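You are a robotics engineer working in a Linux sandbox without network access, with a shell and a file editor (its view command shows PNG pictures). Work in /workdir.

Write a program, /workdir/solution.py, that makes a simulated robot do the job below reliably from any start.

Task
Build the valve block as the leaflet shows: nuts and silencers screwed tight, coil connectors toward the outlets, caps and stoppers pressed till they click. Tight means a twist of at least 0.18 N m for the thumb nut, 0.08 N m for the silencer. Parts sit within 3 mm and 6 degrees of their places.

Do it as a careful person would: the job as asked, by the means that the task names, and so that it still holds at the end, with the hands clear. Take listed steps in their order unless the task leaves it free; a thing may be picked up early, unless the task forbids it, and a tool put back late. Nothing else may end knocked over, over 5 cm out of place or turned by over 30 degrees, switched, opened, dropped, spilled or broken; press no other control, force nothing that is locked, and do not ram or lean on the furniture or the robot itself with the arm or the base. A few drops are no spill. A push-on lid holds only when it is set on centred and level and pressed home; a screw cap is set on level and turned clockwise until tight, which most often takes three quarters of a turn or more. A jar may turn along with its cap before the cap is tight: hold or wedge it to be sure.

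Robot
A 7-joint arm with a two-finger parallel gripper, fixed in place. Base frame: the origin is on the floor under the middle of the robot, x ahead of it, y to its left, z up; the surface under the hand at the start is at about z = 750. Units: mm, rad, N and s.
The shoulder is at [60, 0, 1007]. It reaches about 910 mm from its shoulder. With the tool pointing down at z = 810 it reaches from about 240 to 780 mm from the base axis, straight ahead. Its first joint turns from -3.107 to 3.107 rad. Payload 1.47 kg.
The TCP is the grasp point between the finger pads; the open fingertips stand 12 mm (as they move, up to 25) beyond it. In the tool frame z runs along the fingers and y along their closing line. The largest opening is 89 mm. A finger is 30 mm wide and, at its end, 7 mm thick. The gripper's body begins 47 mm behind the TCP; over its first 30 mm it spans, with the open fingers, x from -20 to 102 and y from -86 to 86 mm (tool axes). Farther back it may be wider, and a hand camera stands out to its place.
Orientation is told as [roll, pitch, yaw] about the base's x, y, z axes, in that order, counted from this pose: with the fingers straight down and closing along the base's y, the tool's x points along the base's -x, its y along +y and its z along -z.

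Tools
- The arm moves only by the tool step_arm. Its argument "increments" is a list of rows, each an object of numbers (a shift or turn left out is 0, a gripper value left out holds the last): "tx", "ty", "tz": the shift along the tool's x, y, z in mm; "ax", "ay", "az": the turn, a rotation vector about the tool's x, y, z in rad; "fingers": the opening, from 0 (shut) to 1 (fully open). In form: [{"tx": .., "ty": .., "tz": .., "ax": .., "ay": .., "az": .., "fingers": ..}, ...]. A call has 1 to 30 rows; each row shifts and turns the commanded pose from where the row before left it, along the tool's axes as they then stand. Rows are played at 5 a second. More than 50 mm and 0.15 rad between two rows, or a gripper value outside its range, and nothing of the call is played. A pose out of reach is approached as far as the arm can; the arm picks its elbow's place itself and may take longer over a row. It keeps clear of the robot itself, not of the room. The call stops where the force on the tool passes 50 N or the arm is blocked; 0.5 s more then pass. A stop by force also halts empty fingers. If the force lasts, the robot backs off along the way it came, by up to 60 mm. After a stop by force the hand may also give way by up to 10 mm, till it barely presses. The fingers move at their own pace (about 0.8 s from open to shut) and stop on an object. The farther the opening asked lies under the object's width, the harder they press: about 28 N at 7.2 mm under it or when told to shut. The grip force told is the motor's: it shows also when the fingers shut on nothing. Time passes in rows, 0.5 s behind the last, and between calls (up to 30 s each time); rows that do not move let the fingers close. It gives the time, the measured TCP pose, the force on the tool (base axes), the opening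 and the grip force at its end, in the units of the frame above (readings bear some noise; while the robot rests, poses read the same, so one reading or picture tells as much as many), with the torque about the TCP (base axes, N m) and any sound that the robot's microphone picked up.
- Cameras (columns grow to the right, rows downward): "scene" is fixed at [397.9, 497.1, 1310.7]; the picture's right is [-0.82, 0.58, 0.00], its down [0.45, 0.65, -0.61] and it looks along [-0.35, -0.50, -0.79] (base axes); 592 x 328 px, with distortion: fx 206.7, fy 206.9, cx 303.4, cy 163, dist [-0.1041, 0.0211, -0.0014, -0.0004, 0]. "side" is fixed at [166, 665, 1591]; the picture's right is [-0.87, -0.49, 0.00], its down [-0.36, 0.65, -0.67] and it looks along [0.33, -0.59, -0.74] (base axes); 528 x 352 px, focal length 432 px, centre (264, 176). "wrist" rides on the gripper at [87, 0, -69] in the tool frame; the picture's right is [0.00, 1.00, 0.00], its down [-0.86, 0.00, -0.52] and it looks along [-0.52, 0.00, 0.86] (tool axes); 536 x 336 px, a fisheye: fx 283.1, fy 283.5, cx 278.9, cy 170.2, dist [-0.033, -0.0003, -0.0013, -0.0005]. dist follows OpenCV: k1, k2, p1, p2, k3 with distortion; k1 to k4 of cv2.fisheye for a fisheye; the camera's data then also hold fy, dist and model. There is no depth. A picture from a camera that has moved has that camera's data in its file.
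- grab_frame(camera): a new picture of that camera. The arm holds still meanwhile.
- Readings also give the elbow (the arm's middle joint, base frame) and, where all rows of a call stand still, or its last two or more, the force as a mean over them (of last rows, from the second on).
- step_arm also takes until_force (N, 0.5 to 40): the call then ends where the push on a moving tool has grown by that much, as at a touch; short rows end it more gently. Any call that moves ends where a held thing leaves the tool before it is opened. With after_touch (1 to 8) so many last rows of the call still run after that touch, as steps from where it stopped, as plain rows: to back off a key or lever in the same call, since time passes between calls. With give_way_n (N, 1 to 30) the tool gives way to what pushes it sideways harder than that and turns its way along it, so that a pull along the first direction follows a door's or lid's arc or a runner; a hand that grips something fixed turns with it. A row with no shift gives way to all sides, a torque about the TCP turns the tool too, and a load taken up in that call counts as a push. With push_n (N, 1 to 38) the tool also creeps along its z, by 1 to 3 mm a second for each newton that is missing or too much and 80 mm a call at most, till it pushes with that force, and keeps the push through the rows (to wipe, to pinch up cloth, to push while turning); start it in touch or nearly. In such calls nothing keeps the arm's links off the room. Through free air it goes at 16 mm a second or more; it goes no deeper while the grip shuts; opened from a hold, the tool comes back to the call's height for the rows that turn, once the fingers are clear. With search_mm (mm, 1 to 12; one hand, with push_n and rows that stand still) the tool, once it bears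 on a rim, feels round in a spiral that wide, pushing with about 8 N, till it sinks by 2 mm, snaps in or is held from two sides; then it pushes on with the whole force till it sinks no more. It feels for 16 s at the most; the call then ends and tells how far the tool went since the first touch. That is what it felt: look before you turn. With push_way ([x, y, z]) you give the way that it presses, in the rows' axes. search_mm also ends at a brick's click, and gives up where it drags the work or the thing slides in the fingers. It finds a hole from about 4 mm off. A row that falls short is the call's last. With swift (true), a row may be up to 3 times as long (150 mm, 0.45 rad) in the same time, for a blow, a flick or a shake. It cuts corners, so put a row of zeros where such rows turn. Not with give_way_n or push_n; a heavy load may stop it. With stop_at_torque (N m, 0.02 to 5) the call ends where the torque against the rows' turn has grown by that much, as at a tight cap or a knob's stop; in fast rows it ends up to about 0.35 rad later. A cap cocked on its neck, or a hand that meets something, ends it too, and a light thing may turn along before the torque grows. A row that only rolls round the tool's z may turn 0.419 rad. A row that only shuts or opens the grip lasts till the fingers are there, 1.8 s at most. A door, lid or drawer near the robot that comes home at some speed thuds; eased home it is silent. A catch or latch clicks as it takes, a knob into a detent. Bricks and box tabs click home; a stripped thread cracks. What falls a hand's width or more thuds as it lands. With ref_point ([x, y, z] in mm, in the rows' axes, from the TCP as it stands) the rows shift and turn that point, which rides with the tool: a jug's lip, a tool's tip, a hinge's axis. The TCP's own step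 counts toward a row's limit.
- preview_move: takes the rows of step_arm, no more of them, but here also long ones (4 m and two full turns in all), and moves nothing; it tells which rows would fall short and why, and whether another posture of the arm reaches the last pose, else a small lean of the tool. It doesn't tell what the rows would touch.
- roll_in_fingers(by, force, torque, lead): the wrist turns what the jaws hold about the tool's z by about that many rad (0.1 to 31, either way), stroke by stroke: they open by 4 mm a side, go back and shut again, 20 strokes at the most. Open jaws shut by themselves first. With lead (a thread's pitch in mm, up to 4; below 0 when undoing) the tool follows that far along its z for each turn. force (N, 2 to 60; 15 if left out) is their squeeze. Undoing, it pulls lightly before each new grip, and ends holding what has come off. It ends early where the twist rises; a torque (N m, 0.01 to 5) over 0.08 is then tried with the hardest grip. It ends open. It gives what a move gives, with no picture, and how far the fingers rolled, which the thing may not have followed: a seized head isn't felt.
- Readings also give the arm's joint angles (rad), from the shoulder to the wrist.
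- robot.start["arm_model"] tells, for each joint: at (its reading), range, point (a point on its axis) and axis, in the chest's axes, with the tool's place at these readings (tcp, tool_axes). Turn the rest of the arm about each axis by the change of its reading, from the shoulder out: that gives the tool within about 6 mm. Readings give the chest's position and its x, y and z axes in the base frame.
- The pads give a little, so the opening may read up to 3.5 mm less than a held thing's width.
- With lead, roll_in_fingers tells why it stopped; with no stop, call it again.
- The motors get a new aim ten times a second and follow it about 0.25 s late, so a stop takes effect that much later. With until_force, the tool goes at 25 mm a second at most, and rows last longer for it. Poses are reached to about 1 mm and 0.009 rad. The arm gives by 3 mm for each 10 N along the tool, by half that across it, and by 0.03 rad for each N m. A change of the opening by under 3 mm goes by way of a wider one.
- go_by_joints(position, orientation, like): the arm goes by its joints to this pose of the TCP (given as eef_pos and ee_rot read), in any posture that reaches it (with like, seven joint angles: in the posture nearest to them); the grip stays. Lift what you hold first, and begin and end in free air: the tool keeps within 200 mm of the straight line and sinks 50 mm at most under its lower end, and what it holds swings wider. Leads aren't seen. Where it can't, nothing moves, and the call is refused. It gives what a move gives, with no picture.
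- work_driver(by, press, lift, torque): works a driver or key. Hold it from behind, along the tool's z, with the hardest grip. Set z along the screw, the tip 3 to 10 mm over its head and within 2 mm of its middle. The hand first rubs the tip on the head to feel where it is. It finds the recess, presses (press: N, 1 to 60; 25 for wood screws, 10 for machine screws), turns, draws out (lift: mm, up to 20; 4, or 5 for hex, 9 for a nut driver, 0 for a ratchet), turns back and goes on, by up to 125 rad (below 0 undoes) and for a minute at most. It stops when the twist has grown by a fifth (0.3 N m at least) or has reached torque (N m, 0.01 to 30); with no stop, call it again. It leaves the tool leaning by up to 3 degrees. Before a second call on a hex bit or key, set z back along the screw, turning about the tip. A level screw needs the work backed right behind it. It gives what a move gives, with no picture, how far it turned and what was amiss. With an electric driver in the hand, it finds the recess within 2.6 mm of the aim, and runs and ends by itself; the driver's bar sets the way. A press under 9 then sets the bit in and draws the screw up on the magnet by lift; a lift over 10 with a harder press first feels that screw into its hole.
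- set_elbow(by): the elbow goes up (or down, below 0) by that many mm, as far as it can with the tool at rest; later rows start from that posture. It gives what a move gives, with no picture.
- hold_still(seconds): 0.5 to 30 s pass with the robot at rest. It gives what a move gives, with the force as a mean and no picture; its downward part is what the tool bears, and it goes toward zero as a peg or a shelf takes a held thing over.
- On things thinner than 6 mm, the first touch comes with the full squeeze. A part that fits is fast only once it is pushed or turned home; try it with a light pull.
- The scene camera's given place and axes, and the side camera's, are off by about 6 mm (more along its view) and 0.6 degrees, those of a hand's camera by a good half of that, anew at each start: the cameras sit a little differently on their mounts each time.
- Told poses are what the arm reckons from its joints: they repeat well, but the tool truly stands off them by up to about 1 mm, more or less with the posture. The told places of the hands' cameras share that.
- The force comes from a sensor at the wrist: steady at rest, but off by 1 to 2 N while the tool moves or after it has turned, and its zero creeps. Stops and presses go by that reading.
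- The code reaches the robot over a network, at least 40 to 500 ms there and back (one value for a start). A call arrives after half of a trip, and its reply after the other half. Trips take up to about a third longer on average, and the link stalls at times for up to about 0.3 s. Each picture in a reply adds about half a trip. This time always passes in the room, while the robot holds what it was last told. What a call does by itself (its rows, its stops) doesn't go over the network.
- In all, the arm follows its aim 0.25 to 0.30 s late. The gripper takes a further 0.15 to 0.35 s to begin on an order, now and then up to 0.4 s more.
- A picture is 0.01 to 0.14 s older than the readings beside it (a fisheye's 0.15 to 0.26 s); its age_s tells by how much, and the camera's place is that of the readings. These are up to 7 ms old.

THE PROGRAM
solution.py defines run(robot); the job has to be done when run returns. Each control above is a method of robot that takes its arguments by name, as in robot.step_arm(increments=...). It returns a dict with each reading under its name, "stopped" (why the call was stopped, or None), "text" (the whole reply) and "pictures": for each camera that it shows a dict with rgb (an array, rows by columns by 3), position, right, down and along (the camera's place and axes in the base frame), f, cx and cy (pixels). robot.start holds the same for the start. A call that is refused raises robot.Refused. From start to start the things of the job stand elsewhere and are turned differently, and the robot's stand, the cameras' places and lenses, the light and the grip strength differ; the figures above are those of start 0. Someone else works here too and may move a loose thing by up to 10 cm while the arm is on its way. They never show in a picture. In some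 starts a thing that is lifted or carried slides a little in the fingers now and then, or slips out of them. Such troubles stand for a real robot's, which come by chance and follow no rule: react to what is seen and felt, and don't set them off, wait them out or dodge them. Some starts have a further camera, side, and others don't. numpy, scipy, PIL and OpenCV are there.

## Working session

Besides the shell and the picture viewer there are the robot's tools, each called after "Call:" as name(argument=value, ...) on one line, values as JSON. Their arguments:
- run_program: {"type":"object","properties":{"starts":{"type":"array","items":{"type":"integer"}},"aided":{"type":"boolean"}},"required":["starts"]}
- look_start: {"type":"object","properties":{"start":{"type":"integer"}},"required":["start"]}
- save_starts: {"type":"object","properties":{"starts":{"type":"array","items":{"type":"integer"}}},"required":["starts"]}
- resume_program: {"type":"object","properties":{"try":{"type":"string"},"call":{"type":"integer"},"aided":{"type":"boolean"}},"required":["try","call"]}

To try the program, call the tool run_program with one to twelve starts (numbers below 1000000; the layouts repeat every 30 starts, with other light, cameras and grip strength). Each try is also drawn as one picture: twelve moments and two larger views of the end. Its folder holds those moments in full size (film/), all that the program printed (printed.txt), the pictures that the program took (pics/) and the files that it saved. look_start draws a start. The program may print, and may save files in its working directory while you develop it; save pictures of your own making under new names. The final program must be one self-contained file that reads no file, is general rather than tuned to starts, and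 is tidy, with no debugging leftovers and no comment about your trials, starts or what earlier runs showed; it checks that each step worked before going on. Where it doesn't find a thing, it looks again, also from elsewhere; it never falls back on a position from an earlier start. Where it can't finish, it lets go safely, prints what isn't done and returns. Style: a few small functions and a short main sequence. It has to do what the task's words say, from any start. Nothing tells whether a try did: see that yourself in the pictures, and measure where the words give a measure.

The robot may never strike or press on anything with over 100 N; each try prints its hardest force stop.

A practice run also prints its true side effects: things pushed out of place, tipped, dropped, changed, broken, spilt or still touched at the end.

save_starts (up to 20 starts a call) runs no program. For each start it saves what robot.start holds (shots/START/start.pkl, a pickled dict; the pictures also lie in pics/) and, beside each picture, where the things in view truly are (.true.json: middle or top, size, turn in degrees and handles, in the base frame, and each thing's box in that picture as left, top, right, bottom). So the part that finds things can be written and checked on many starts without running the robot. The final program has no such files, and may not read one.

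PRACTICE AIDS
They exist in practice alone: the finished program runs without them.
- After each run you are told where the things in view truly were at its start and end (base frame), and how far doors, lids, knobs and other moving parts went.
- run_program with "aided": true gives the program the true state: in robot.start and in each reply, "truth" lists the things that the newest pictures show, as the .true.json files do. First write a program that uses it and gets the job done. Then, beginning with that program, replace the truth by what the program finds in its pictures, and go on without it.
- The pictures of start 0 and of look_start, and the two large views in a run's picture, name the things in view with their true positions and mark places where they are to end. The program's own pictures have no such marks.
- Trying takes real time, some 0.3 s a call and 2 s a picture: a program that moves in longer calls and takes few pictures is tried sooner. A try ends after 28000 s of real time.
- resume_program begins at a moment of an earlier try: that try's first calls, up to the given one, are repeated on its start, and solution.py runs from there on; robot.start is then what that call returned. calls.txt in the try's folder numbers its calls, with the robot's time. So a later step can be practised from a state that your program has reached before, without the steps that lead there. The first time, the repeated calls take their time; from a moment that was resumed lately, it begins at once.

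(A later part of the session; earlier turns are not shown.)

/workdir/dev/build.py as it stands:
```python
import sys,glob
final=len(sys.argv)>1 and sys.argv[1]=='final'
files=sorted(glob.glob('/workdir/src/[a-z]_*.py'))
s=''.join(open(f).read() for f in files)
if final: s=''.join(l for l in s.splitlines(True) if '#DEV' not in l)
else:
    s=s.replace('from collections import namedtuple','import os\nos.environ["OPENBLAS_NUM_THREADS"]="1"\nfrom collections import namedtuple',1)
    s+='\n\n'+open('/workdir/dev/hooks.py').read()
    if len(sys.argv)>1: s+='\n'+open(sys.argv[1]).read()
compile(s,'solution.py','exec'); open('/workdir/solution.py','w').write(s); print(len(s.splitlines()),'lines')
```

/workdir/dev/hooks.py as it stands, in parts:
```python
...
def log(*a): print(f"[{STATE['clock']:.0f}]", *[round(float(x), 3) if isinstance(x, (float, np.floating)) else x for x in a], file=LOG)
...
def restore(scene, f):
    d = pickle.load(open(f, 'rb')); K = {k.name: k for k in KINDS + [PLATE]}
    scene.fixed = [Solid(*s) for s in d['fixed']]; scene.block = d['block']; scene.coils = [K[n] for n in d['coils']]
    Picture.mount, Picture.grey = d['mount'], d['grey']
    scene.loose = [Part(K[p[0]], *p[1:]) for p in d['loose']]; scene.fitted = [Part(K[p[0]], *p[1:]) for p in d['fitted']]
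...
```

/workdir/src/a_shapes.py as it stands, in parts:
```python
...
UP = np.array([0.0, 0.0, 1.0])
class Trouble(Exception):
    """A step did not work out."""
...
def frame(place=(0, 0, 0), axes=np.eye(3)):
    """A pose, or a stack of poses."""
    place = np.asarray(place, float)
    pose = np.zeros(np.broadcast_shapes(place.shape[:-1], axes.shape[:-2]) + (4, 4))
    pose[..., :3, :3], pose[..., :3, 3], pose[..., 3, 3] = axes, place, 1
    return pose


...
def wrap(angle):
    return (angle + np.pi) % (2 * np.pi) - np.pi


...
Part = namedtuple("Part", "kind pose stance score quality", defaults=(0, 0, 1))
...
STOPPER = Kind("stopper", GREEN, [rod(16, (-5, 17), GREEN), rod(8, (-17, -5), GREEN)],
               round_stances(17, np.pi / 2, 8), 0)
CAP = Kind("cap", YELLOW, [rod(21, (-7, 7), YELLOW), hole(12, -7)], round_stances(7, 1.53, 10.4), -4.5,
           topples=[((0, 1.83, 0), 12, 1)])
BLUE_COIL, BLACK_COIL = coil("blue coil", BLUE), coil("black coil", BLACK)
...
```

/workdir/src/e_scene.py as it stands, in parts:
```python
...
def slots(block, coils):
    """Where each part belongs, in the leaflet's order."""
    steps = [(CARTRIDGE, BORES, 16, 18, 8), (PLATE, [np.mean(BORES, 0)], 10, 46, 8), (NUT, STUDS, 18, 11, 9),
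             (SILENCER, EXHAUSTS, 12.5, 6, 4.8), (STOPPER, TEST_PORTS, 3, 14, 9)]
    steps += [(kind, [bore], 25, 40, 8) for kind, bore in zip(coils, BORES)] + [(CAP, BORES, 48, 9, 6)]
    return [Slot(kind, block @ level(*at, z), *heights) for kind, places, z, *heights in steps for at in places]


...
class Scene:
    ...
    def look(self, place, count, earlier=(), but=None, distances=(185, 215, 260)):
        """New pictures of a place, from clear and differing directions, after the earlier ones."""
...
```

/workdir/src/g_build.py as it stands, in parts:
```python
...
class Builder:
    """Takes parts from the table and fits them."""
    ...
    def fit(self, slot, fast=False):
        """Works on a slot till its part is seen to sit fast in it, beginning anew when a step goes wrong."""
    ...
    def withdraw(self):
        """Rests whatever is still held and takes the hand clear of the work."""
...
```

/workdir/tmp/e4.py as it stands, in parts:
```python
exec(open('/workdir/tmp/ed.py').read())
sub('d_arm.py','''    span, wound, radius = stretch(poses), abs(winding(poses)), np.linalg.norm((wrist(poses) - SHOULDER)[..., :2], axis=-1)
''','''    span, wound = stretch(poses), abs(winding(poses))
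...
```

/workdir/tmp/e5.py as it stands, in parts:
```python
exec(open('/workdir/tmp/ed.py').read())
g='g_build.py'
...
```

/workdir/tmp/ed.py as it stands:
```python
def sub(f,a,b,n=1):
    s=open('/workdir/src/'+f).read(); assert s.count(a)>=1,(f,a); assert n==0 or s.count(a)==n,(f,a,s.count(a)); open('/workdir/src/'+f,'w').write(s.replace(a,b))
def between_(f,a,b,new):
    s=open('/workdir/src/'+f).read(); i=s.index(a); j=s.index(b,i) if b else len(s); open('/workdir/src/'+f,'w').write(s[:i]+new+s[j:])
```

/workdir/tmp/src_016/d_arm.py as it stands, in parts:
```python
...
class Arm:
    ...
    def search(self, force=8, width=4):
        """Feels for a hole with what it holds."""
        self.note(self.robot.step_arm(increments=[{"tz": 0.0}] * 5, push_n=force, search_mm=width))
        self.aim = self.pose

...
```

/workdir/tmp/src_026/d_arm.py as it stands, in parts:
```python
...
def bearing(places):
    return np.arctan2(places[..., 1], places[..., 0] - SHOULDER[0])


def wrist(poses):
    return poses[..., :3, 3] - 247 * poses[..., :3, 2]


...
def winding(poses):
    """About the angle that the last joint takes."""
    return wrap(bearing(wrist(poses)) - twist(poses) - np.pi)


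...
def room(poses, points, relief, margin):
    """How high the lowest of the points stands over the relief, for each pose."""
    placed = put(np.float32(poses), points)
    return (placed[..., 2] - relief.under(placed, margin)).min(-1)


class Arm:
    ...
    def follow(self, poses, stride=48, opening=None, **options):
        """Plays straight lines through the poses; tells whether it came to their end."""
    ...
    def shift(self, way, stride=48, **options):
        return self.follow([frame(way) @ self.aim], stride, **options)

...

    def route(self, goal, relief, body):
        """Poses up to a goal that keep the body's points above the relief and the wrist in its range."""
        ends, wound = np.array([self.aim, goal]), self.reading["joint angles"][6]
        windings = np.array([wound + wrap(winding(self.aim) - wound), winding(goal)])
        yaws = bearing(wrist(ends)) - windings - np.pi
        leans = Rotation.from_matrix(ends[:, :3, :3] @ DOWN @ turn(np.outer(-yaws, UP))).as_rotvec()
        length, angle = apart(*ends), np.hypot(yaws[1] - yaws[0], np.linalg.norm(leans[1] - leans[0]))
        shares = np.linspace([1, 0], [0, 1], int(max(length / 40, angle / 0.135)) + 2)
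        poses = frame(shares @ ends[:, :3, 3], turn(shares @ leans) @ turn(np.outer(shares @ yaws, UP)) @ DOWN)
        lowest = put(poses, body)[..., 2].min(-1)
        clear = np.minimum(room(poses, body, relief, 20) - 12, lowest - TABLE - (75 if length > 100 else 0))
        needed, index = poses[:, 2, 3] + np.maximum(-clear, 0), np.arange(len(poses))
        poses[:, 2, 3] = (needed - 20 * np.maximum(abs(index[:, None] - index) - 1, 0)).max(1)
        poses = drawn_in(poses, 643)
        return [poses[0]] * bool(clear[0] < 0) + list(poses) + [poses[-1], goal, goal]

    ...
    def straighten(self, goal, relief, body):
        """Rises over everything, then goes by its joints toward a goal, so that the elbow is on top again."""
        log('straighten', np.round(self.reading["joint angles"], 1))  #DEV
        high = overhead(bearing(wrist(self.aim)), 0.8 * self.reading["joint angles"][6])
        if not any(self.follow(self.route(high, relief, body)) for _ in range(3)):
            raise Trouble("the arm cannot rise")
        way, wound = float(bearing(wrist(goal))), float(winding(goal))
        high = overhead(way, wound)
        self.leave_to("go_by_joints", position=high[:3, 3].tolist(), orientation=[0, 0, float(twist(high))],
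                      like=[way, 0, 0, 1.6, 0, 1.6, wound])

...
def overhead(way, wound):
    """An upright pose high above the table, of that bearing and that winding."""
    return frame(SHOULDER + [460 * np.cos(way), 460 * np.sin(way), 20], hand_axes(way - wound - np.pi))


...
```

```bash
cd /workdir && n=$(grep -n "cannot rise\|camera cannot" runs/027_start50/log.txt | head -1 | cut -d: -f1); echo $n; sed -n "$((n-75)),$((n+5))p" runs/027_start50/log.txt | cut -c1-260
```

```text
911
   . [402.5, -330.9, 864.2] [0.0, -0.152, 0.211] F [0.2, -0.5, -0.1] Tz 0.01 w 24.5 0.0 J [-0.8  0.1 -0.   2.2  0.2  0.7  2. ]  
   . picture 205
   . [494.5, -356.9, 852.8] [0.0, 0.405, 0.691] F [0.2, 0.4, -0.4] Tz 0.0 w 24.5 0.1 J [-0.5  0.5 -0.1  1.7 -0.4  1.1  2.1]  
   . picture 206
   . [440.0, -245.7, 853.3] [0.002, 0.402, 0.209] F [0.6, -0.3, -0.4] Tz -0.03 w 24.5 0.0 J [-0.4  0.3 -0.1  2.  -0.2  1.2  2.6]  
   . picture 207
   . [420.7, -254.2, 863.7] [0.0, -0.154, 3.112] F [0.3, -0.7, -0.1] Tz -0.02 w 24.5 0.1 J [-0.7  0.1  0.2  2.2 -0.1  1.  -0.5]  
   . picture 208
[1704] refit cap [ 404.91 -329.22  760.4 ] moved [-5.09 -0.19  0.  ] st 1 q 0.663 TRUE coil cap [405.0, -329.0, 760.0] y11.0 t90
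[1704] FORCED end to end cap
[1704] grasp cap cost 261.043 w 14.836 26.836 direct False lean 0.0 stretch 401.279 wind 2.201
   . [404.8, -329.2, 809.9] [0.0, 0.005, 0.18] F [-0.3, 0.0, -0.3] Tz 0.0 w 27.4 0.1 J [-0.6  0.3 -0.1  2.2  0.   0.7  2.2]  
   . picture 209
[1711] stayed 436.856 513.336 TRUE coil cap [405.0, -329.0, 760.0] y11.0 t90
   . [404.6, -329.6, 779.6] [0.0, 0.005, 0.18] F [-0.1, 0.2, 0.3] Tz 0.0 w 27.4 0.1 J [-0.6  0.3 -0.1  2.2  0.1  0.6  2.2]  
   . [404.4, -329.4, 779.3] [0.0, 0.005, 0.18] F [0.4, 0.1, 0.2] Tz 0.0 w 14.0 28.0 J [-0.6  0.3 -0.1  2.2  0.1  0.6  2.2]  
[1716] gripped 14.0 off [-0.51 -0.18 -0.07]
   . [404.5, -329.0, 809.8] [0.0, 0.003, 0.18] F [0.2, -0.2, -0.3] Tz 0.0 w 14.0 28.2 J [-0.6  0.3 -0.1  2.2  0.   0.7  2.2]  
[1717] rest [ 410.   -329.02  760.4 ] lean -0.0 drop 0.0 stretch 404.519 wind 2.19
   . [409.3, -329.4, 814.8] [0.002, 0.0, 0.194] F [0.5, 0.2, 0.3] Tz 0.0 w 14.0 27.7 J [-0.6  0.3 -0.1  2.2  0.1  0.7  2.2]  
   . picture 210
[1721] hold cap true off [0.18 0.26 0.1 ] tilt 90
   . [409.9, -329.7, 779.0] [0.002, 0.0, 0.194] F [-0.3, 0.0, 0.1] Tz 0.0 w 13.7 28.0 J [-0.6  0.3 -0.1  2.2  0.1  0.6  2.1] stopped in row 19: the force on the tool changed b 
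[1726] set down [ 0.43 -0.57 -0.3 ]
   . [409.9, -329.6, 778.9] [0.002, 0.0, 0.194] F [-0.3, -0.1, -0.1] Tz 0.0 w 24.5 0.0 J [-0.6  0.3 -0.1  2.2  0.1  0.6  2.1]  
   . [409.6, -329.3, 816.0] [0.0, -0.002, 0.194] F [-0.3, -0.1, 0.0] Tz 0.0 w 24.5 0.0 J [-0.6  0.3 -0.1  2.2  0.1  0.7  2.1]  
   . [401.5, -330.4, 863.9] [-0.005, -0.148, 0.209] F [0.1, -0.4, -0.2] Tz 0.01 w 24.5 0.0 J [-0.7  0.1 -0.1  2.3  0.2  0.7  2. ]  
   . picture 211
   . [494.0, -356.4, 853.1] [-0.005, 0.394, 0.695] F [-0.3, -0.5, -0.5] Tz -0.01 w 24.5 0.0 J [-0.4  0.5 -0.1  1.7 -0.3  1.1  2.1]  
   . picture 212
   . [440.5, -246.0, 852.7] [-0.002, 0.398, 0.216] F [-0.1, -0.3, -0.3] Tz -0.01 w 24.5 0.0 J [-0.3  0.3 -0.2  2.  -0.2  1.2  2.6]  
   . picture 213
   . [420.3, -253.7, 864.2] [0.002, -0.147, 3.107] F [0.0, -0.5, -0.2] Tz -0.02 w 24.5 0.1 J [-0.6  0.1  0.   2.2 -0.1  1.  -0.5]  
   . picture 214
[1744] refit cap [ 410.31 -329.19  760.4 ] moved [ 0.31 -0.16  0.  ] st 1 q 0.655 TRUE coil cap [410.0, -329.0, 760.0] y11.0 t90
[1744] grasp cap cost 124.199 w 21.0 33.0 direct False lean -27.663 stretch 516.93 wind 0.508
   . [411.5, -338.9, 814.1] [0.003, -0.482, 1.754] F [0.3, -0.1, 0.0] Tz 0.02 w 33.1 0.0 J [-0.8  0.6 -0.1  1.7  0.3  1.3  0.4]  
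   . picture 215
[1750] stayed 406.88 663.702 TRUE coil cap [410.0, -329.0, 760.0] y11.0 t90
   . [411.9, -339.6, 780.0] [0.003, -0.482, 1.756] F [-0.6, -0.4, -0.3] Tz -0.05 w 33.1 0.1 J [-0.8  0.6 -0.1  1.7  0.3  1.3  0.4]  
   . [411.8, -339.6, 779.9] [0.003, -0.482, 1.756] F [-0.9, -0.2, -0.1] Tz -0.06 w 20.9 28.5 J [-0.8  0.6 -0.1  1.7  0.3  1.3  0.4]  
[1754] gripped 20.9 off [-0.34 -0.42  0.12]
   . [412.1, -339.6, 813.5] [0.003, -0.482, 1.754] F [-0.1, -0.5, -0.1] Tz -0.02 w 20.9 27.9 J [-0.8  0.6 -0.1  1.7  0.3  1.3  0.4]  
[1755] rest [450.   270.98 757.  ] lean 60.0 drop 8.592 stretch 301.601 wind 1.295
   . [432.1, 273.6, 813.0] [-0.005, 1.047, 2.939] F [0.2, -0.5, -0.3] Tz 0.05 w 20.9 28.1 J [-1.  -1.1  2.1  2.1  2.6 -0.3 -1. ]  
   . picture 216
[1761] hold cap true off [-0.79  0.13  0.3 ] tilt 2
   . [433.1, 274.4, 775.7] [-0.005, 1.047, 2.939] F [0.1, 0.4, 0.0] Tz -0.06 w 20.9 27.9 J [-1.1 -1.2  2.2  2.1  2.7 -0.3 -0.9]  
[1766] set down [ 1.79 -0.29 -1.19]
   . [433.1, 274.5, 775.8] [-0.005, 1.047, 2.939] F [0.2, 0.3, -0.1] Tz -0.04 w 29.5 0.1 J [-1.1 -1.2  2.2  2.1  2.7 -0.3 -0.9]  
   . [432.3, 273.4, 816.7] [-0.004, 1.047, 2.941] F [0.3, 0.2, 0.2] Tz -0.05 w 29.5 0.1 J [-1.  -1.1  2.1  2.1  2.6 -0.3 -1. ]  
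[1769] straighten [-1.  -1.1  2.1  2.1  2.6 -0.3 -1. ]
   . [322.0, 365.7, 970.2] [0.34, 0.059, -1.931] F [0.0, 0.3, -0.2] Tz -0.01 w 29.5 0.1 J [-1.9 -0.4  3.1  1.6  2.8 -1.1 -3.1]  {'out of reach, approached as far as the arm can': 'row 15 (row 15: joint 3, 7 at its end (1 is at the shoulder); short by 13.0 mm a
   . [321.2, 366.2, 979.0] [0.339, 0.059, -1.932] F [0.1, 0.2, 0.3] Tz -0.02 w 29.5 0.0 J [-1.9 -0.4  3.1  1.6  2.8 -1.1 -3.1]  {'out of reach, approached as far as the arm can': 'row 2 (row 2: joint 3, 7 at its end (1 is at the shoulder); short by 14.0 mm and
   . [320.7, 365.9, 986.6] [0.351, 0.063, -1.931] F [0.2, 0.2, 0.4] Tz -0.01 w 29.5 0.0 J [-1.9 -0.3  3.1  1.6  2.8 -1.2 -3.1]  {'out of reach, approached as far as the arm can': 'row 2 (row 2: joint 3, 7 at its end (1 is at the shoulder); short by 13.0 mm and
[1775] straighten [-1.9 -0.3  3.1  1.6  2.8 -1.2 -3.1]
   . [319.2, 365.8, 988.9] [0.351, 0.063, -1.931] F [0.3, 0.0, 0.0] Tz 0.0 w 29.5 0.1 J [-1.9 -0.3  3.1  1.6  2.8 -1.2 -3.1]  {'out of reach, approached as far as the arm can': 'row 2 (row 2: joint 3, 7 at its end (1 is at the shoulder); short by 5.0 mm and 0.
   . [318.5, 366.6, 990.8] [0.351, 0.063, -1.931] F [0.2, 0.3, 0.0] Tz -0.02 w 29.5 0.0 J [-1.9 -0.3  3.1  1.6  2.8 -1.2 -3.1]  {'out of reach, approached as far as the arm can': 'row 2 (row 2: joint 3, 7 at its end (1 is at the shoulder); short by 4.0 mm and 
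   . [316.7, 366.3, 992.1] [0.36, 0.058, -1.922] F [-0.1, -0.2, -0.1] Tz 0.01 w 29.5 0.1 J [-1.9 -0.3  3.1  1.6  2.8 -1.2 -3.1]  {'out of reach, approached as far as the arm can': 'row 2 (row 2: joint 3, 7 at its end (1 is at the shoulder); short by 4.0 mm and
[1778] straighten [-1.9 -0.3  3.1  1.6  2.8 -1.2 -3.1]
   . [316.2, 367.2, 994.5] [0.359, 0.059, -1.922] F [0.2, 0.5, 0.3] Tz -0.03 w 29.5 0.1 J [-1.9 -0.3  3.1  1.6  2.8 -1.2 -3.1]  {'out of reach, approached as far as the arm can': 'row 2 (row 2: joint 3, 7 at its end (1 is at the shoulder); short by 5.0 mm and 
   . [314.5, 367.0, 995.6] [0.359, 0.058, -1.913] F [-0.1, 0.3, 0.3] Tz -0.02 w 29.5 0.0 J [-1.9 -0.3  3.1  1.6  2.8 -1.2 -3.1]  {'out of reach, approached as far as the arm can': 'row 2 (row 2: joint 3, 7 at its end (1 is at the shoulder); short by 4.0 mm and
   . [313.9, 367.6, 997.3] [0.367, 0.054, -1.913] F [-0.2, 0.1, 0.2] Tz -0.01 w 29.5 0.0 J [-1.9 -0.3  3.1  1.6  2.8 -1.2 -3.1]  {'out of reach, approached as far as the arm can': 'row 2 (row 2: joint 3, 7 at its end (1 is at the shoulder); short by 4.0 mm and
[1782] straighten [-1.9 -0.3  3.1  1.6  2.8 -1.2 -3.1]
   . [312.3, 367.2, 998.7] [0.37, 0.061, -1.904] F [0.2, 0.6, 0.1] Tz -0.03 w 29.5 0.1 J [-1.9 -0.3  3.1  1.6  2.8 -1.2 -3.1]  {'out of reach, approached as far as the arm can': 'row 2 (row 2: joint 3, 7 at its end (1 is at the shoulder); short by 5.0 mm and 0
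   . [311.6, 368.0, 999.3] [0.379, 0.056, -1.895] F [0.0, 0.3, -0.3] Tz -0.02 w 29.5 0.2 J [-1.9 -0.3  3.1  1.6  2.8 -1.2 -3.1]  {'out of reach, approached as far as the arm can': 'row 2 (row 2: joint 3, 7 at its end (1 is at the shoulder); short by 4.0 mm and
   . [311.0, 367.1, 1000.7] [0.379, 0.056, -1.895] F [0.1, 0.5, 0.1] Tz -0.02 w 29.5 0.1 J [-1.9 -0.3  3.1  1.6  2.8 -1.2 -3.1]  {'out of reach, approached as far as the arm can': 'row 2 (row 2: joint 3, 7 at its end (1 is at the shoulder); short by 4.0 mm and
[1786] straighten [-1.9 -0.3  3.1  1.6  2.8 -1.2 -3.1]
   . [309.9, 367.8, 1002.1] [0.379, 0.056, -1.895] F [-0.3, 0.4, 0.3] Tz -0.02 w 29.5 0.1 J [-1.9 -0.3  3.1  1.6  2.8 -1.2 -3.1]  {'out of reach, approached as far as the arm can': 'row 2 (row 2: joint 3, 7 at its end (1 is at the shoulder); short by 5.0 mm an
   . [308.6, 367.9, 1003.1] [0.385, 0.052, -1.885] F [0.0, 0.3, 0.5] Tz -0.02 w 29.5 0.1 J [-1.9 -0.3  3.1  1.6  2.8 -1.2 -3.1]  {'out of reach, approached as far as the arm can': 'row 2 (row 2: joint 3, 7 at its end (1 is at the shoulder); short by 5.0 mm and
   . [307.0, 368.2, 1004.1] [0.385, 0.052, -1.885] F [-0.2, 0.3, 0.0] Tz -0.02 w 29.5 0.0 J [-1.9 -0.3  3.1  1.6  2.8 -1.2 -3.1]  {'out of reach, approached as far as the arm can': 'row 2 (row 2: joint 3, 7 at its end (1 is at the shoulder); short by 4.0 mm an
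[1789] straighten [-1.9 -0.3  3.1  1.6  2.8 -1.2 -3.1]
   . [306.4, 368.7, 1005.4] [0.386, 0.052, -1.876] F [0.0, 0.3, 0.0] Tz -0.01 w 29.5 0.1 J [-1.9 -0.3  3.1  1.6  2.8 -1.2 -3.1]  {'out of reach, approached as far as the arm can': 'row 2 (row 2: joint 3, 7 at its end (1 is at the shoulder); short by 5.0 mm and
   . [304.7, 368.5, 1005.3] [0.393, 0.047, -1.868] F [0.1, 0.4, 0.0] Tz -0.02 w 29.5 0.0 J [-1.8 -0.3  3.1  1.6  2.8 -1.2 -3.1]  {'out of reach, approached as far as the arm can': 'row 2 (row 2: joint 3, 7 at its end (1 is at the shoulder); short by 5.0 mm and
   . [304.9, 368.7, 1006.4] [0.395, 0.047, -1.868] F [0.3, 0.1, 0.0] Tz -0.01 w 29.5 0.1 J [-1.8 -0.3  3.1  1.6  2.8 -1.2 -3.1]  {'out of reach, approached as far as the arm can': 'row 2 (row 2: joint 3, 7 at its end (1 is at the shoulder); short by 5.0 mm and
[1792] TROUBLE the camera cannot be brought to a place
[1792] straighten [-1.8 -0.3  3.1  1.6  2.8 -1.2 -3.1]
   . [303.2, 369.0, 1007.5] [0.395, 0.047, -1.868] F [-0.3, 0.1, 0.4] Tz -0.01 w 29.5 0.0 J [-1.8 -0.3  3.1  1.6  2.8 -1.2 -3.1]  {'out of reach, approached as far as the arm can': 'row 2 (row 2: joint 3, 7 at its end (1 is at the shoulder); short by 5.0 mm an
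   . [301.7, 368.9, 1007.7] [0.402, 0.044, -1.859] F [0.4, 0.3, 0.3] Tz -0.03 w 29.5 0.1 J [-1.8 -0.3  3.1  1.6  2.7 -1.2 -3.1]  {'out of reach, approached as far as the arm can': 'row 2 (row 2: joint 3, 7 at its end (1 is at the shoulder); short by 5.0 mm and
   . [301.5, 369.7, 1008.9] [0.401, 0.044, -1.852] F [0.2, 0.7, -0.2] Tz -0.04 w 29.5 0.0 J [-1.8 -0.3  3.1  1.6  2.7 -1.2 -3.1]  {'out of reach, approached as far as the arm can': 'row 2 (row 2: joint 3, 7 at its end (1 is at the shoulder); short by 5.0 mm an
[1796] straighten [-1.8 -0.3  3.1  1.6  2.7 -1.2 -3.1]
```

```bash
cd /workdir && python3 - <<'E'
import glob,re,numpy as np
n=0
for f in sorted(glob.glob('runs/0[12][3-9]_*/log.txt')):
    if '027_start50' in f: continue
    L=open(f).read().split('\n')
    for i,l in enumerate(L):
        m=re.search(r'straighten \[(.*)\]',l)
        if m:
            J=np.array(m.group(1).split(),float); n+=1
            oor='out of reach' in L[i+1]
            if abs(J[4])>1.6 or oor: print(f[5:18],J,'OOR' if oor else '', re.search(r'J \[(.*?)\]',L[i+1]).group(1) if 'J [' in L[i+1] else L[i+1][:50])
print(n)
E
awk '$2>1750 && $2<1776' runs/027_start50/calls.txt
```

```text
152
813 1752.6 s step_arm
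814 1754.0 s step_arm
815 1755.3 s step_arm
816 1755.8 s preview_move
817 1761.1 s step_arm
818 1761.3 s grab_frame
819 1766.0 s step_arm
820 1767.3 s step_arm
821 1768.7 s step_arm
822 1772.5 s step_arm
823 1773.7 s step_arm
824 1774.9 s step_arm
```

```bash
cd /workdir && python3 - <<'E'
exec(open('/workdir/tmp/ed.py').read())
sub('d_arm.py','''    def route(self, goal, relief, body):
        """Poses up to a goal that keep the body's points above the relief and the wrist in its range."""
        ends, wound = np.array([self.aim, goal]), self.reading["joint angles"][6]
        windings = np.array([wound + wrap(winding(self.aim) - wound), winding(goal)])
''','''    def wound(self):
        """The aim's winding, counted on past a half turn if the last joint stands at the other end."""
        angle, joint = winding(self.aim), self.reading["joint angles"][6]
        return angle + 2 * np.pi * np.sign(joint) * (abs(joint - angle) > 5)

    def route(self, goal, relief, body):
        """Poses up to a goal that keep the body's points above the relief and the wrist in its range."""
        ends, windings = np.array([self.aim, goal]), np.array([self.wound(), winding(goal)])
''')
sub('d_arm.py','''        high = overhead(bearing(wrist(self.aim)), 0.8 * self.reading["joint angles"][6])
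        if not any(self.follow(self.route(high, relief, body)) for _ in range(3)):
            raise Trouble("the arm cannot rise")
''','''        high = overhead(bearing(wrist(self.aim)), 0.8 * self.wound())
        if not self.follow(self.route(high, relief, body)):
            self.shift(UP * (high - self.aim)[2, 3])
        if room(self.pose, body, relief, 20) < 70:
            raise Trouble("the arm cannot rise")
''')
E
cat > tmp/t_flip.py <<'E'
def run(robot):
    b = Builder(robot); restore(b.scene, '/workdir/runs/027_start50/now.pkl')
    log('start', b.arm.reading['joint angles'], b.arm.reading['elbow'])
    b.scene.look(np.array([450, 271, 757.]), 2)
    log('end', b.arm.reading['joint angles'], b.arm.reading['elbow'])
    b.withdraw()
E
python3 dev/build.py tmp/t_flip.py
```

```text
1665 lines
```

Call:
resume_program(try="027_start50", call=821)

```text
start 50: the program ran to its end; ended at 1786 s after 10 calls; force stops 0; side effects: none; picture: runs/028_start50/film.png
truly, at the start (base frame, mm): valve cartridge middle [345.0, 113.0, 784.0], turned 155.0 degrees; solenoid coil middle [721.0, -284.0, 765.0], turned 48.0 degrees; valve cartridge middle [594.0, 420.0, 784.0], turned -78.0 degrees; solenoid coil middle [572.0, -224.0, 767.0], turned 46.0 degrees; valve cartridge middle [727.0, 68.0, 784.0], turned -178.0 degrees; solenoid coil middle [558.0, -501.0, 765.0], turned 119.0 degrees; valve cartridge middle [763.0, 176.0, 760.0], turned 119.0 degrees; solenoid coil middle [544.0, -433.0, 781.0], turned 68.0 degrees; retaining plate middle [651.0, -50.0, 769.0], turned -89.0 degrees; coil cap middle [674.0, -473.0, 760.0], turned 12.0 degrees; coil cap middle [438.0, -40.0, 757.0], turned 136.0 degrees; coil cap middle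 [428.0, -435.0, 757.0], turned -72.0 degrees; coil cap middle [747.0, -420.0, 757.0], turned -26.0 degrees; thumb nut middle [560.0, 328.0, 782.0], turned -110.0 degrees; silencer middle [427.0, 107.0, 768.0], turned 21.0 degrees; test port stopper middle [679.0, 136.0, 777.0], turned 52.0 degrees
truly, at the end (base frame, mm): valve cartridge middle [566.0, -77.0, 798.0], turned 130.0 degrees; solenoid coil middle [560.0, -77.0, 807.0], turned -90.0 degrees; valve cartridge middle [566.0, -23.0, 798.0], turned -55.0 degrees; solenoid coil middle [560.0, -131.0, 807.0], turned -90.0 degrees; valve cartridge middle [566.0, -131.0, 798.0], turned 107.0 degrees; solenoid coil middle [560.0, 31.0, 807.0], turned -90.0 degrees; valve cartridge middle [566.0, 31.0, 798.0], turned -144.0 degrees; solenoid coil middle [561.0, -23.0, 807.0], turned -90.0 degrees; retaining plate middle [566.0, -50.0, 789.0], turned -90.0 degrees; coil cap middle [450.0, 271.0, 757.0], turned 44.0 degrees; coil cap middle [566.0, -131.0, 830.0], turned 121.0 degrees; coil cap middle [566.0, -77.0, 830.0], turned -35.0 degrees; coil cap middle [566.0, -23.0, 830.0], turned -6.0 degrees; thumb nut middle [566.0, 74.0, 800.0], turned 74.0 degrees; silencer middle [518.0, -158.0, 795.0], turned 118.0 degrees; test port stopper middle [518.0, -77.0, 785.0], turned 94.0 degrees
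```

```bash
cd /workdir && cut -c1-250 runs/028_start50/log.txt
```

```text
   . [432.4, 273.6, 816.5] [-0.003, 1.048, 2.941] F [0.3, 0.2, 0.2] Tz -0.05 w 29.5 0.1 J [-1.  -1.1  2.1  2.1  2.6 -0.3 -1. ]  
[1769] start [-1.037, -1.117, 2.126, 2.124, 2.601, -0.34, -0.977] [-42.0, 260.0, 1111.1]
[1769] straighten [-1.  -1.1  2.1  2.1  2.6 -0.3 -1. ]
   . [284.1, 397.1, 1026.9] [0.033, 0.117, -3.103] F [0.1, 0.2, 0.2] Tz 0.0 w 29.5 0.1 J [-2.  -0.4  3.1  1.3  3.1 -1.4 -2.1]  {'out of reach, approached as far as the arm can': 'row 11 (row 11: joint 3, 5 at its end (1 is at the shoulder); short by 
   . [284.1, 397.3, 1026.9] [0.033, 0.115, -3.103] F [-0.1, 0.2, 0.4] Tz 0.0 w 29.5 0.1 J [-2.  -0.5  3.1  1.3  3.1 -1.4 -2.1]  
   . [360.1, 348.3, 1026.8] [0.002, -0.002, 3.026] F [-0.1, -0.1, -0.3] Tz 0.0 w 29.5 0.0 J [ 0.8 -0.1  0.1  1.9  0.   1.3  1. ]  
   . [402.7, 277.9, 849.5] [-0.005, 0.4, 3.019] F [-0.3, 0.3, 0.3] Tz -0.02 w 29.5 0.1 J [ 0.7 -0.   0.1  2.5 -0.7  0.5  1.5]  
   . picture 0
   . [448.9, 196.2, 861.5] [0.0, -0.147, 3.021] F [-0.1, 0.1, -0.1] Tz 0.0 w 29.5 0.0 J [ 0.5  0.1 -0.1  2.2  0.1  1.   0.5]  
   . picture 1
[1784] end [0.522, 0.12, -0.091, 2.199, 0.108, 0.951, 0.483] [138.0, 39.0, 1292.1]
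   . [448.9, 196.3, 979.6] [-0.002, -0.145, 3.021] F [-0.2, 0.6, 0.0] Tz 0.01 w 29.5 0.1 J [ 0.5 -0.  -0.1  2.   0.1  1.3  0.5]  
```

Call:
resume_program(try="027_start50", call=824)

```text
start 50: the program ran to its end; ended at 1792 s after 10 calls; force stops 0; side effects: none; picture: runs/029_start50/film.png
truly, at the start (base frame, mm): valve cartridge middle [345.0, 113.0, 784.0], turned 155.0 degrees; solenoid coil middle [721.0, -284.0, 765.0], turned 48.0 degrees; valve cartridge middle [594.0, 420.0, 784.0], turned -78.0 degrees; solenoid coil middle [572.0, -224.0, 767.0], turned 46.0 degrees; valve cartridge middle [727.0, 68.0, 784.0], turned -178.0 degrees; solenoid coil middle [558.0, -501.0, 765.0], turned 119.0 degrees; valve cartridge middle [763.0, 176.0, 760.0], turned 119.0 degrees; solenoid coil middle [544.0, -433.0, 781.0], turned 68.0 degrees; retaining plate middle [651.0, -50.0, 769.0], turned -89.0 degrees; coil cap middle [674.0, -473.0, 760.0], turned 12.0 degrees; coil cap middle [438.0, -40.0, 757.0], turned 136.0 degrees; coil cap middle [428.0, -435.0, 757.0], turned -72.0 degrees; coil cap middle [747.0, -420.0, 757.0], turned -26.0 degrees; thumb nut middle [560.0, 328.0, 782.0], turned -110.0 degrees; silencer middle [427.0, 107.0, 768.0], turned 21.0 degrees; test port stopper middle [679.0, 136.0, 777.0], turned 52.0 degrees
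truly, at the end (base frame, mm): solenoid coil middle [560.0, -77.0, 807.0], turned -90.0 degrees; solenoid coil middle [560.0, -131.0, 807.0], turned -90.0 degrees; solenoid coil middle [560.0, 31.0, 807.0], turned -90.0 degrees; valve cartridge middle [566.0, 31.0, 798.0], turned -144.0 degrees; solenoid coil middle [561.0, -23.0, 807.0], turned -90.0 degrees; retaining plate middle [566.0, -50.0, 789.0], turned -90.0 degrees; coil cap middle [450.0, 271.0, 757.0], turned 44.0 degrees; coil cap middle [566.0, -131.0, 830.0], turned 121.0 degrees; coil cap middle [566.0, -77.0, 830.0], turned -35.0 degrees; coil cap middle [566.0, -23.0, 830.0], turned -6.0 degrees; thumb nut middle [566.0, 74.0, 800.0], turned 74.0 degrees; silencer middle [518.0, -158.0, 795.0], turned 118.0 degrees; test port stopper middle [518.0, -77.0, 785.0], turned 94.0 degrees; thumb nut middle [566.0, -174.0, 800.0], turned -157.0 degrees; silencer middle [518.0, 58.0, 795.0], turned -120.0 degrees; test port stopper middle [518.0, -23.0, 785.0], turned -46.0 degrees
```

```bash
cd /workdir && cut -c1-220 runs/029_start50/log.txt; for s in 48 50 42 211; do echo == $s; grep -v '^   \.' runs/027_start$s/log.txt | grep -B4 -A4 -E "TROUBLE (the fingers|a .* moved)" | cut -c1-200; done
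```

```text
   . [320.8, 365.9, 986.6] [0.351, 0.063, -1.93] F [0.2, 0.2, 0.4] Tz -0.01 w 29.5 0.1 J [-1.9 -0.3  3.1  1.6  2.8 -1.2 -3.1]  {'out of reach, approached as far as the arm can': 'row 2 (row 2: joint 3, 7 at its end (1 is
[1775] start [-1.909, -0.344, 3.054, 1.58, 2.794, -1.159, -3.061] [114.0, 138.0, 1265.1]
[1775] straighten [-1.9 -0.3  3.1  1.6  2.8 -1.2 -3.1]
   . [319.2, 365.8, 1000.2] [0.351, 0.063, -1.941] F [0.2, 0.0, 0.3] Tz 0.0 w 29.5 0.1 J [-1.9 -0.3  3.   1.5  2.8 -1.2 -3.1]  {'out of reach, approached as far as the arm can': 'row 2 (row 2: joint 3, 7 at its end (1 is
   . [317.3, 365.6, 1016.5] [0.361, 0.072, -1.946] F [0.1, 0.0, -0.2] Tz -0.01 w 29.5 0.0 J [-1.9 -0.3  3.   1.5  2.8 -1.2 -3.1]  {'out of reach, approached as far as the arm can': 'row 1 (row 1: joint 3, 7 at its end (1
   . [421.7, 283.7, 1026.8] [0.0, 0.0, -1.81] F [-0.1, 0.2, 0.2] Tz 0.0 w 29.5 0.0 J [ 0.5 -0.1  0.2  1.9  0.   1.3 -0.7]  
   . [451.2, 279.3, 860.9] [0.002, -0.152, -1.811] F [-0.2, 0.7, 0.4] Tz 0.01 w 29.5 0.0 J [ 0.5  0.3  0.2  2.  -0.2  1.  -0.6]  
   . picture 0
   . [475.5, 186.1, 849.8] [-0.002, 0.396, -2.288] F [0.1, 0.2, 0.2] Tz -0.01 w 29.5 0.0 J [ 0.3 -0.   0.1  2.6  0.6  0.3 -1. ]  
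   . picture 1
[1790] end [0.332, -0.009, 0.094, 2.55, 0.614, 0.286, -0.995] [106.0, 21.0, 1300.1]
   . [474.6, 186.0, 979.8] [0.0, 0.403, -2.293] F [0.1, -0.1, 0.3] Tz 0.0 w 29.5 0.1 J [ 0.3 -0.3  0.1  2.4  0.3  0.7 -0.7]  
== 48
[1460] refit black coil [ 612.  -153.8  765. ] moved [0.15 0.24 0.  ] st 2 q 0.407 TRUE noid coil [606.0, -153.0, 765.0] y-132.0 t90
[1460] grasp black coil cost 238.549 w 30.0 42.0 direct False lean -0.0 stretch 497.34 wind -0.102
[1468] stayed 411.418 1906.073 TRUE noid coil [606.0, -153.0, 765.0] y-132.0 t90
[1472] met at [-0.1   0.1   4.23]
[1474] TROUBLE the fingers met something on their way to a black coil
[1493] seed 4 [ 611.85 -154.04  772.  ] [('thumb nut', 413), ('black coil', 861)] [('black coil', 970, 0.44)]
[1493] seed 4 [ 611.85 -154.04  760.  ] [('thumb nut', -81), ('black coil', -218)] []
[1512] refit black coil [ 611.83 -153.8   765.  ] moved [ 0.14 -0.16  0.  ] st 2 q 0.39 TRUE noid coil [606.0, -153.0, 765.0] y-132.0 t90
[1512] grasp black coil cost 256.569 w 30.0 42.0 direct False lean -20.0 stretch 594.008 wind -0.084
== 50
[947] grasp silencer cost 59.766 w 18.0 30.0 direct False lean 10.0 stretch 615.541 wind 0.493
[952] stayed 338.913 788.74 TRUE none
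[956] gripped 18.0 off [-0.16 -0.04 -0.66]
[958] rest [450.   258.02 768.5 ] lean 10.0 drop 0.0 stretch 394.557 wind 1.663
[963] TROUBLE the fingers do not hold the silencer
[1023] seed 7 [622.17 244.   796.  ] [('cartridge', 99), ('silencer', 412), ('cap', 0)] [('silencer', 462, 0.55)]
[1023] seed 4 [ 566.17 -436.    776.  ] [('thumb nut', 66), ('black coil', -163)] [('thumb nut', 76, 0.13)]
[1023] seed 4 [ 846.17 -688.    772.  ] [('thumb nut', 306), ('black coil', 722)] [('black coil', 763, 0.34)]
[1023] seed 4 [ 754.17 -688.    772.  ] [('thumb nut', 293), ('black coil', 532)] [('black coil', 636, 0.35)]
== 42
[287] SITS? plate [0.49 1.06 0.13] turn 0.524 q 0.766 TRUE ing plate [616.0, -50.0, 789.0] y-90.0 t0
[294] refit thumb nut [572.17 285.41 782.  ] moved [0.44 0.35 0.  ] st 0 q 0.482 TRUE thumb nut [572.0, 285.0, 782.0] y-90.0 t0
[294] grasp thumb nut cost 14.573 w 27.4 39.4 direct True lean 0.0 stretch 512.16 wind -1.456
[298] stayed -546.017 997.073 TRUE none
[298] TROUBLE a thumb nut was moved
[313] seed 4 [635.73 213.06 784.  ] [('thumb nut', 418), ('black coil', -111)] [('thumb nut', 551, 0.62)]
[321] refit thumb nut [648.89 286.59 782.  ] moved [ 0.24 -0.25  0.  ] st 0 q 0.609 TRUE thumb nut [649.0, 287.0, 782.0] y-118.0 t0
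[321] grasp thumb nut cost 14.516 w 27.4 39.4 direct True lean 0.0 stretch 580.54 wind 0.978
[323] stayed 537.215 997.801 TRUE thumb nut [649.0, 287.0, 782.0] y-118.0 t0
== 211
[1271] SITS? cap [-0.59  0.18 -1.74] turn 0 q 0.777 TRUE coil cap [566.0, -27.0, 830.0] y-99.0 t0
[1277] refit cap [ 549.2  -279.32  773.  ] moved [-0.06 -0.48  0.  ] st 0 q 0.755 TRUE coil cap [550.0, -279.0, 773.0] y-112.0 t0
[1277] grasp cap cost 17.471 w 21.0 33.0 direct True lean -0.0 stretch 488.47 wind 0.004
[1281] stayed -452.178 668.83 TRUE none
[1281] TROUBLE a cap was moved
[1300] seed 5 [ 597.26 -306.84  776.  ] [('cartridge', 91), ('silencer', 56), ('cap', 450)] [('cap', 505, 0.72)]
[1307] refit cap [ 600.95 -307.97  773.  ] moved [ 0.27 -0.28  0.  ] st 0 q 0.675 TRUE coil cap [601.0, -308.0, 773.0] y-119.0 t0
[1307] grasp cap cost 17.501 w 21.0 33.0 direct True lean 0.0 stretch 547.494 wind 1.184
[1310] stayed 332.989 668.908 TRUE coil cap [601.0, -308.0, 773.0] y-119.0 t0
```

```bash
cd /workdir && cat > tmp/t_211.py <<'E'
def run(robot):
    b = Builder(robot); s = b.scene; restore(s, '/workdir/runs/027_start211/s0.pkl')
    s.tray = frame([590, -290, 766])
    plan = slots(s.block, s.coils)
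    s.fitted = [Part(p.kind, p.pose) for p in plan[:8]]
    s.loose = [p for p in s.loose if p.kind in (STOPPER, BLUE_COIL, BLACK_COIL, CAP)]
    b.fit(plan[8]); print('fitted')
    b.withdraw()
E
python3 dev/build.py tmp/t_211.py; awk '$2>905 && $2<922' runs/026_start211/calls.txt
```

```text
1667 lines
369 907.8 s roll_in_fingers
370 908.6 s step_arm
371 909.8 s step_arm
372 909.9 s grab_frame
373 910.2 s preview_move
374 912.4 s step_arm
375 912.5 s grab_frame
376 912.7 s preview_move
377 914.9 s step_arm
378 915.0 s grab_frame
379 915.5 s preview_move
380 917.7 s step_arm
381 917.8 s grab_frame
382 918.0 s preview_move
383 921.0 s step_arm
384 921.1 s grab_frame
385 921.3 s preview_move
```

Call:
resume_program(try="026_start211", call=378)

```text
start 211: the program ran to its end; ended at 1204 s after 139 calls; force stops 0; side effects: none; picture: runs/030_start211/film.png
truly, at the start (base frame, mm): valve cartridge middle [713.0, 239.0, 784.0], turned 47.0 degrees; solenoid coil middle [585.0, -163.0, 778.0], turned -72.0 degrees; valve cartridge middle [551.0, 469.0, 784.0], turned -35.0 degrees; solenoid coil middle [722.0, -283.0, 765.0], turned -44.0 degrees; valve cartridge middle [628.0, 497.0, 784.0], turned -125.0 degrees; solenoid coil middle [489.0, -449.0, 765.0], turned 127.0 degrees; valve cartridge middle [431.0, 230.0, 784.0], turned -131.0 degrees; solenoid coil middle [584.0, -436.0, 765.0], turned -107.0 degrees; retaining plate middle [660.0, 0.0, 769.0], turned -90.0 degrees; coil cap middle [459.0, -281.0, 757.0], turned 59.0 degrees; coil cap middle [550.0, -279.0, 773.0], turned -112.0 degrees; coil cap middle [605.0, -32.0, 757.0], turned -162.0 degrees; coil cap middle [427.0, -207.0, 757.0], turned -80.0 degrees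; thumb nut middle [536.0, 312.0, 782.0], turned 7.0 degrees; silencer middle [730.0, 114.0, 768.0], turned -140.0 degrees; test port stopper middle [429.0, 147.0, 767.0], turned 95.0 degrees
truly, at the end (base frame, mm): valve cartridge middle [566.0, -27.0, 798.0], turned -28.0 degrees; solenoid coil middle [585.0, -163.0, 778.0], turned -72.0 degrees; valve cartridge middle [566.0, 27.0, 798.0], turned -102.0 degrees; solenoid coil middle [722.0, -283.0, 765.0], turned -44.0 degrees; valve cartridge middle [566.0, 81.0, 798.0], turned 149.0 degrees; solenoid coil middle [489.0, -449.0, 765.0], turned 127.0 degrees; valve cartridge middle [566.0, -81.0, 798.0], turned 124.0 degrees; solenoid coil middle [584.0, -436.0, 765.0], turned -107.0 degrees; retaining plate middle [567.0, 0.0, 789.0], turned -90.0 degrees; coil cap middle [459.0, -281.0, 757.0], turned 59.0 degrees; coil cap middle [550.0, -279.0, 773.0], turned -112.0 degrees; coil cap middle [605.0, -32.0, 757.0], turned -162.0 degrees; coil cap middle [427.0, -207.0, 757.0], turned -80.0 degrees; thumb nut middle [566.0, 124.0, 800.0], turned 173.0 degrees; silencer middle [518.0, -108.0, 795.0], turned -95.0 degrees; test port stopper middle [429.0, 147.0, 767.0], turned 95.0 degrees
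fitted
```

```bash
cd /workdir && grep -v '^   \.' runs/030_start211/log.txt | grep -v seed | cut -c1-200
```

```text
[969] refit silencer [ 486.2  -137.29  759.2 ] moved [0.28 0.03 0.  ] st 1 q 0.554 
[969] grasp silencer cost 285.259 w 37.25 43.25 direct False lean 0.0 stretch 372.144 wind -0.454
[979] stayed 228.034 547.373 
[983] met at [ 0.51 -0.15  4.19]
[984] TROUBLE the fingers met something on their way to a silencer
[1012] refit silencer [ 486.34 -136.62  759.2 ] moved [0.19 0.31 0.  ] st 1 q 0.509 
[1012] grasp silencer cost 308.36 w 37.25 43.25 direct False lean 22.496 stretch 288.126 wind -0.588
[1023] stayed 468.902 891.387 
[1028] gripped 36.8 off [ 0.52 -0.06  1.43]
[1029] rest [410.   327.99 759.2 ] lean -0.0 drop 0.0 stretch 405.811 wind 0.945
[1039] set down [-0.97 -0.05  1.46]
[1042] straighten [-1.4 -0.5  2.1  2.2  0.6  0.8  0.5]
[1062] refit silencer [404.94 328.8  759.2 ] moved [-5.06  0.8   0.  ] st 1 q 0.564 
[1062] grasp silencer cost 95.482 w 18.0 30.0 direct False lean -41.1 stretch 569.446 wind -0.439
[1070] stayed 341.192 753.343 
[1073] gripped 18.1 off [ 0.68  0.49 -0.86]
[1075] rest [410.   327.99 768.5 ] lean 50.0 drop 0.0 stretch 277.557 wind -0.997
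[1084] set down [-0.16  0.6  -0.47]
[1086] straighten [-0.9  0.8  1.3  2.7 -0.2 -0.2 -1.1]
[1098] refit silencer [409.85 328.91 768.5 ] moved [-0.15  0.91  0.  ] st 0 q 0.599 
[1098] grasp silencer cost 8.261 w 18.0 30.0 direct True lean 0.0 stretch 405.561 wind -0.424
[1101] stayed 415.077 837.939 
[1105] gripped 17.6 off [-0.15  0.49 -0.03]
[1113] first touch [-0.47 -0.21  3.  ]
[1182] rolled 18.343 t rose to the torque asked for None 0.298
[1195] rolled 0.035 t rose to the torque asked for None 1.298
[1202] SITS? silencer [-0.15  0.2  -1.75] turn 0 q 0.58 
```

```bash
cd /workdir && grep -B4 -A2 "met at" runs/030_start211/log.txt runs/027_start48/log.txt -h | cut -c1-230; grep -h "met at" runs/0[12]*/log.txt | cut -c1-60
```

```text
   . picture 14
[979] stayed 228.034 547.373 
   . [486.8, -137.1, 781.5] [0.004, 0.0, -3.002] F [-0.4, 0.3, 0.6] Tz -0.01 w 43.5 0.1 J [-0.5  0.3  0.2  2.3 -0.1  0.6 -0.4] stopped in row 8: the force on the tool changed by 
   . [486.7, -137.4, 781.4] [0.004, 0.0, -3.002] F [0.5, 0.2, -0.1] Tz 0.01 w 43.5 0.1 J [-0.5  0.3  0.2  2.3 -0.1  0.6 -0.4] stopped in row 2: the force on the tool changed by 
[983] met at [ 0.51 -0.15  4.19]
   . [485.9, -137.4, 810.8] [0.004, 0.0, -3.002] F [0.0, -0.1, -0.5] Tz -0.01 w 43.5 0.1 J [-0.5  0.2  0.2  2.3 -0.1  0.6 -0.4]  
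[984] TROUBLE the fingers met something on their way to a silencer
--
   . picture 146
[1468] stayed 411.418 1906.073 TRUE noid coil [606.0, -153.0, 765.0] y-132.0 t90
   . [611.6, -153.3, 781.5] [0.004, -0.004, 2.969] F [-0.5, 0.6, 0.6] Tz -0.03 w 42.5 0.1 J [-0.2  0.6 -0.1  1.8  0.1  0.8 -0.2] stopped in row 10: the force on the tool changed b 
   . [611.9, -153.7, 781.8] [0.004, -0.002, 2.969] F [0.0, 0.1, 0.2] Tz -0.01 w 42.5 0.0 J [-0.2  0.6 -0.1  1.8  0.1  0.8 -0.2] stopped in row 1: the force on the tool changed by 
[1472] met at [-0.1   0.1   4.23]
   . [611.2, -153.5, 821.2] [0.002, -0.002, 2.969] F [0.4, 0.2, -0.3] Tz -0.01 w 42.5 0.1 J [-0.2  0.5 -0.1  1.8  0.1  0.8 -0.2]  
[1474] TROUBLE the fingers met something on their way to a black coil
[890] met at [ 0.06 -0.19  6.26]
[1169] met at [0.34 0.47 4.53]
[1325] met at [0.31 0.15 4.63]
[1472] met at [-0.1   0.1   4.23]
```

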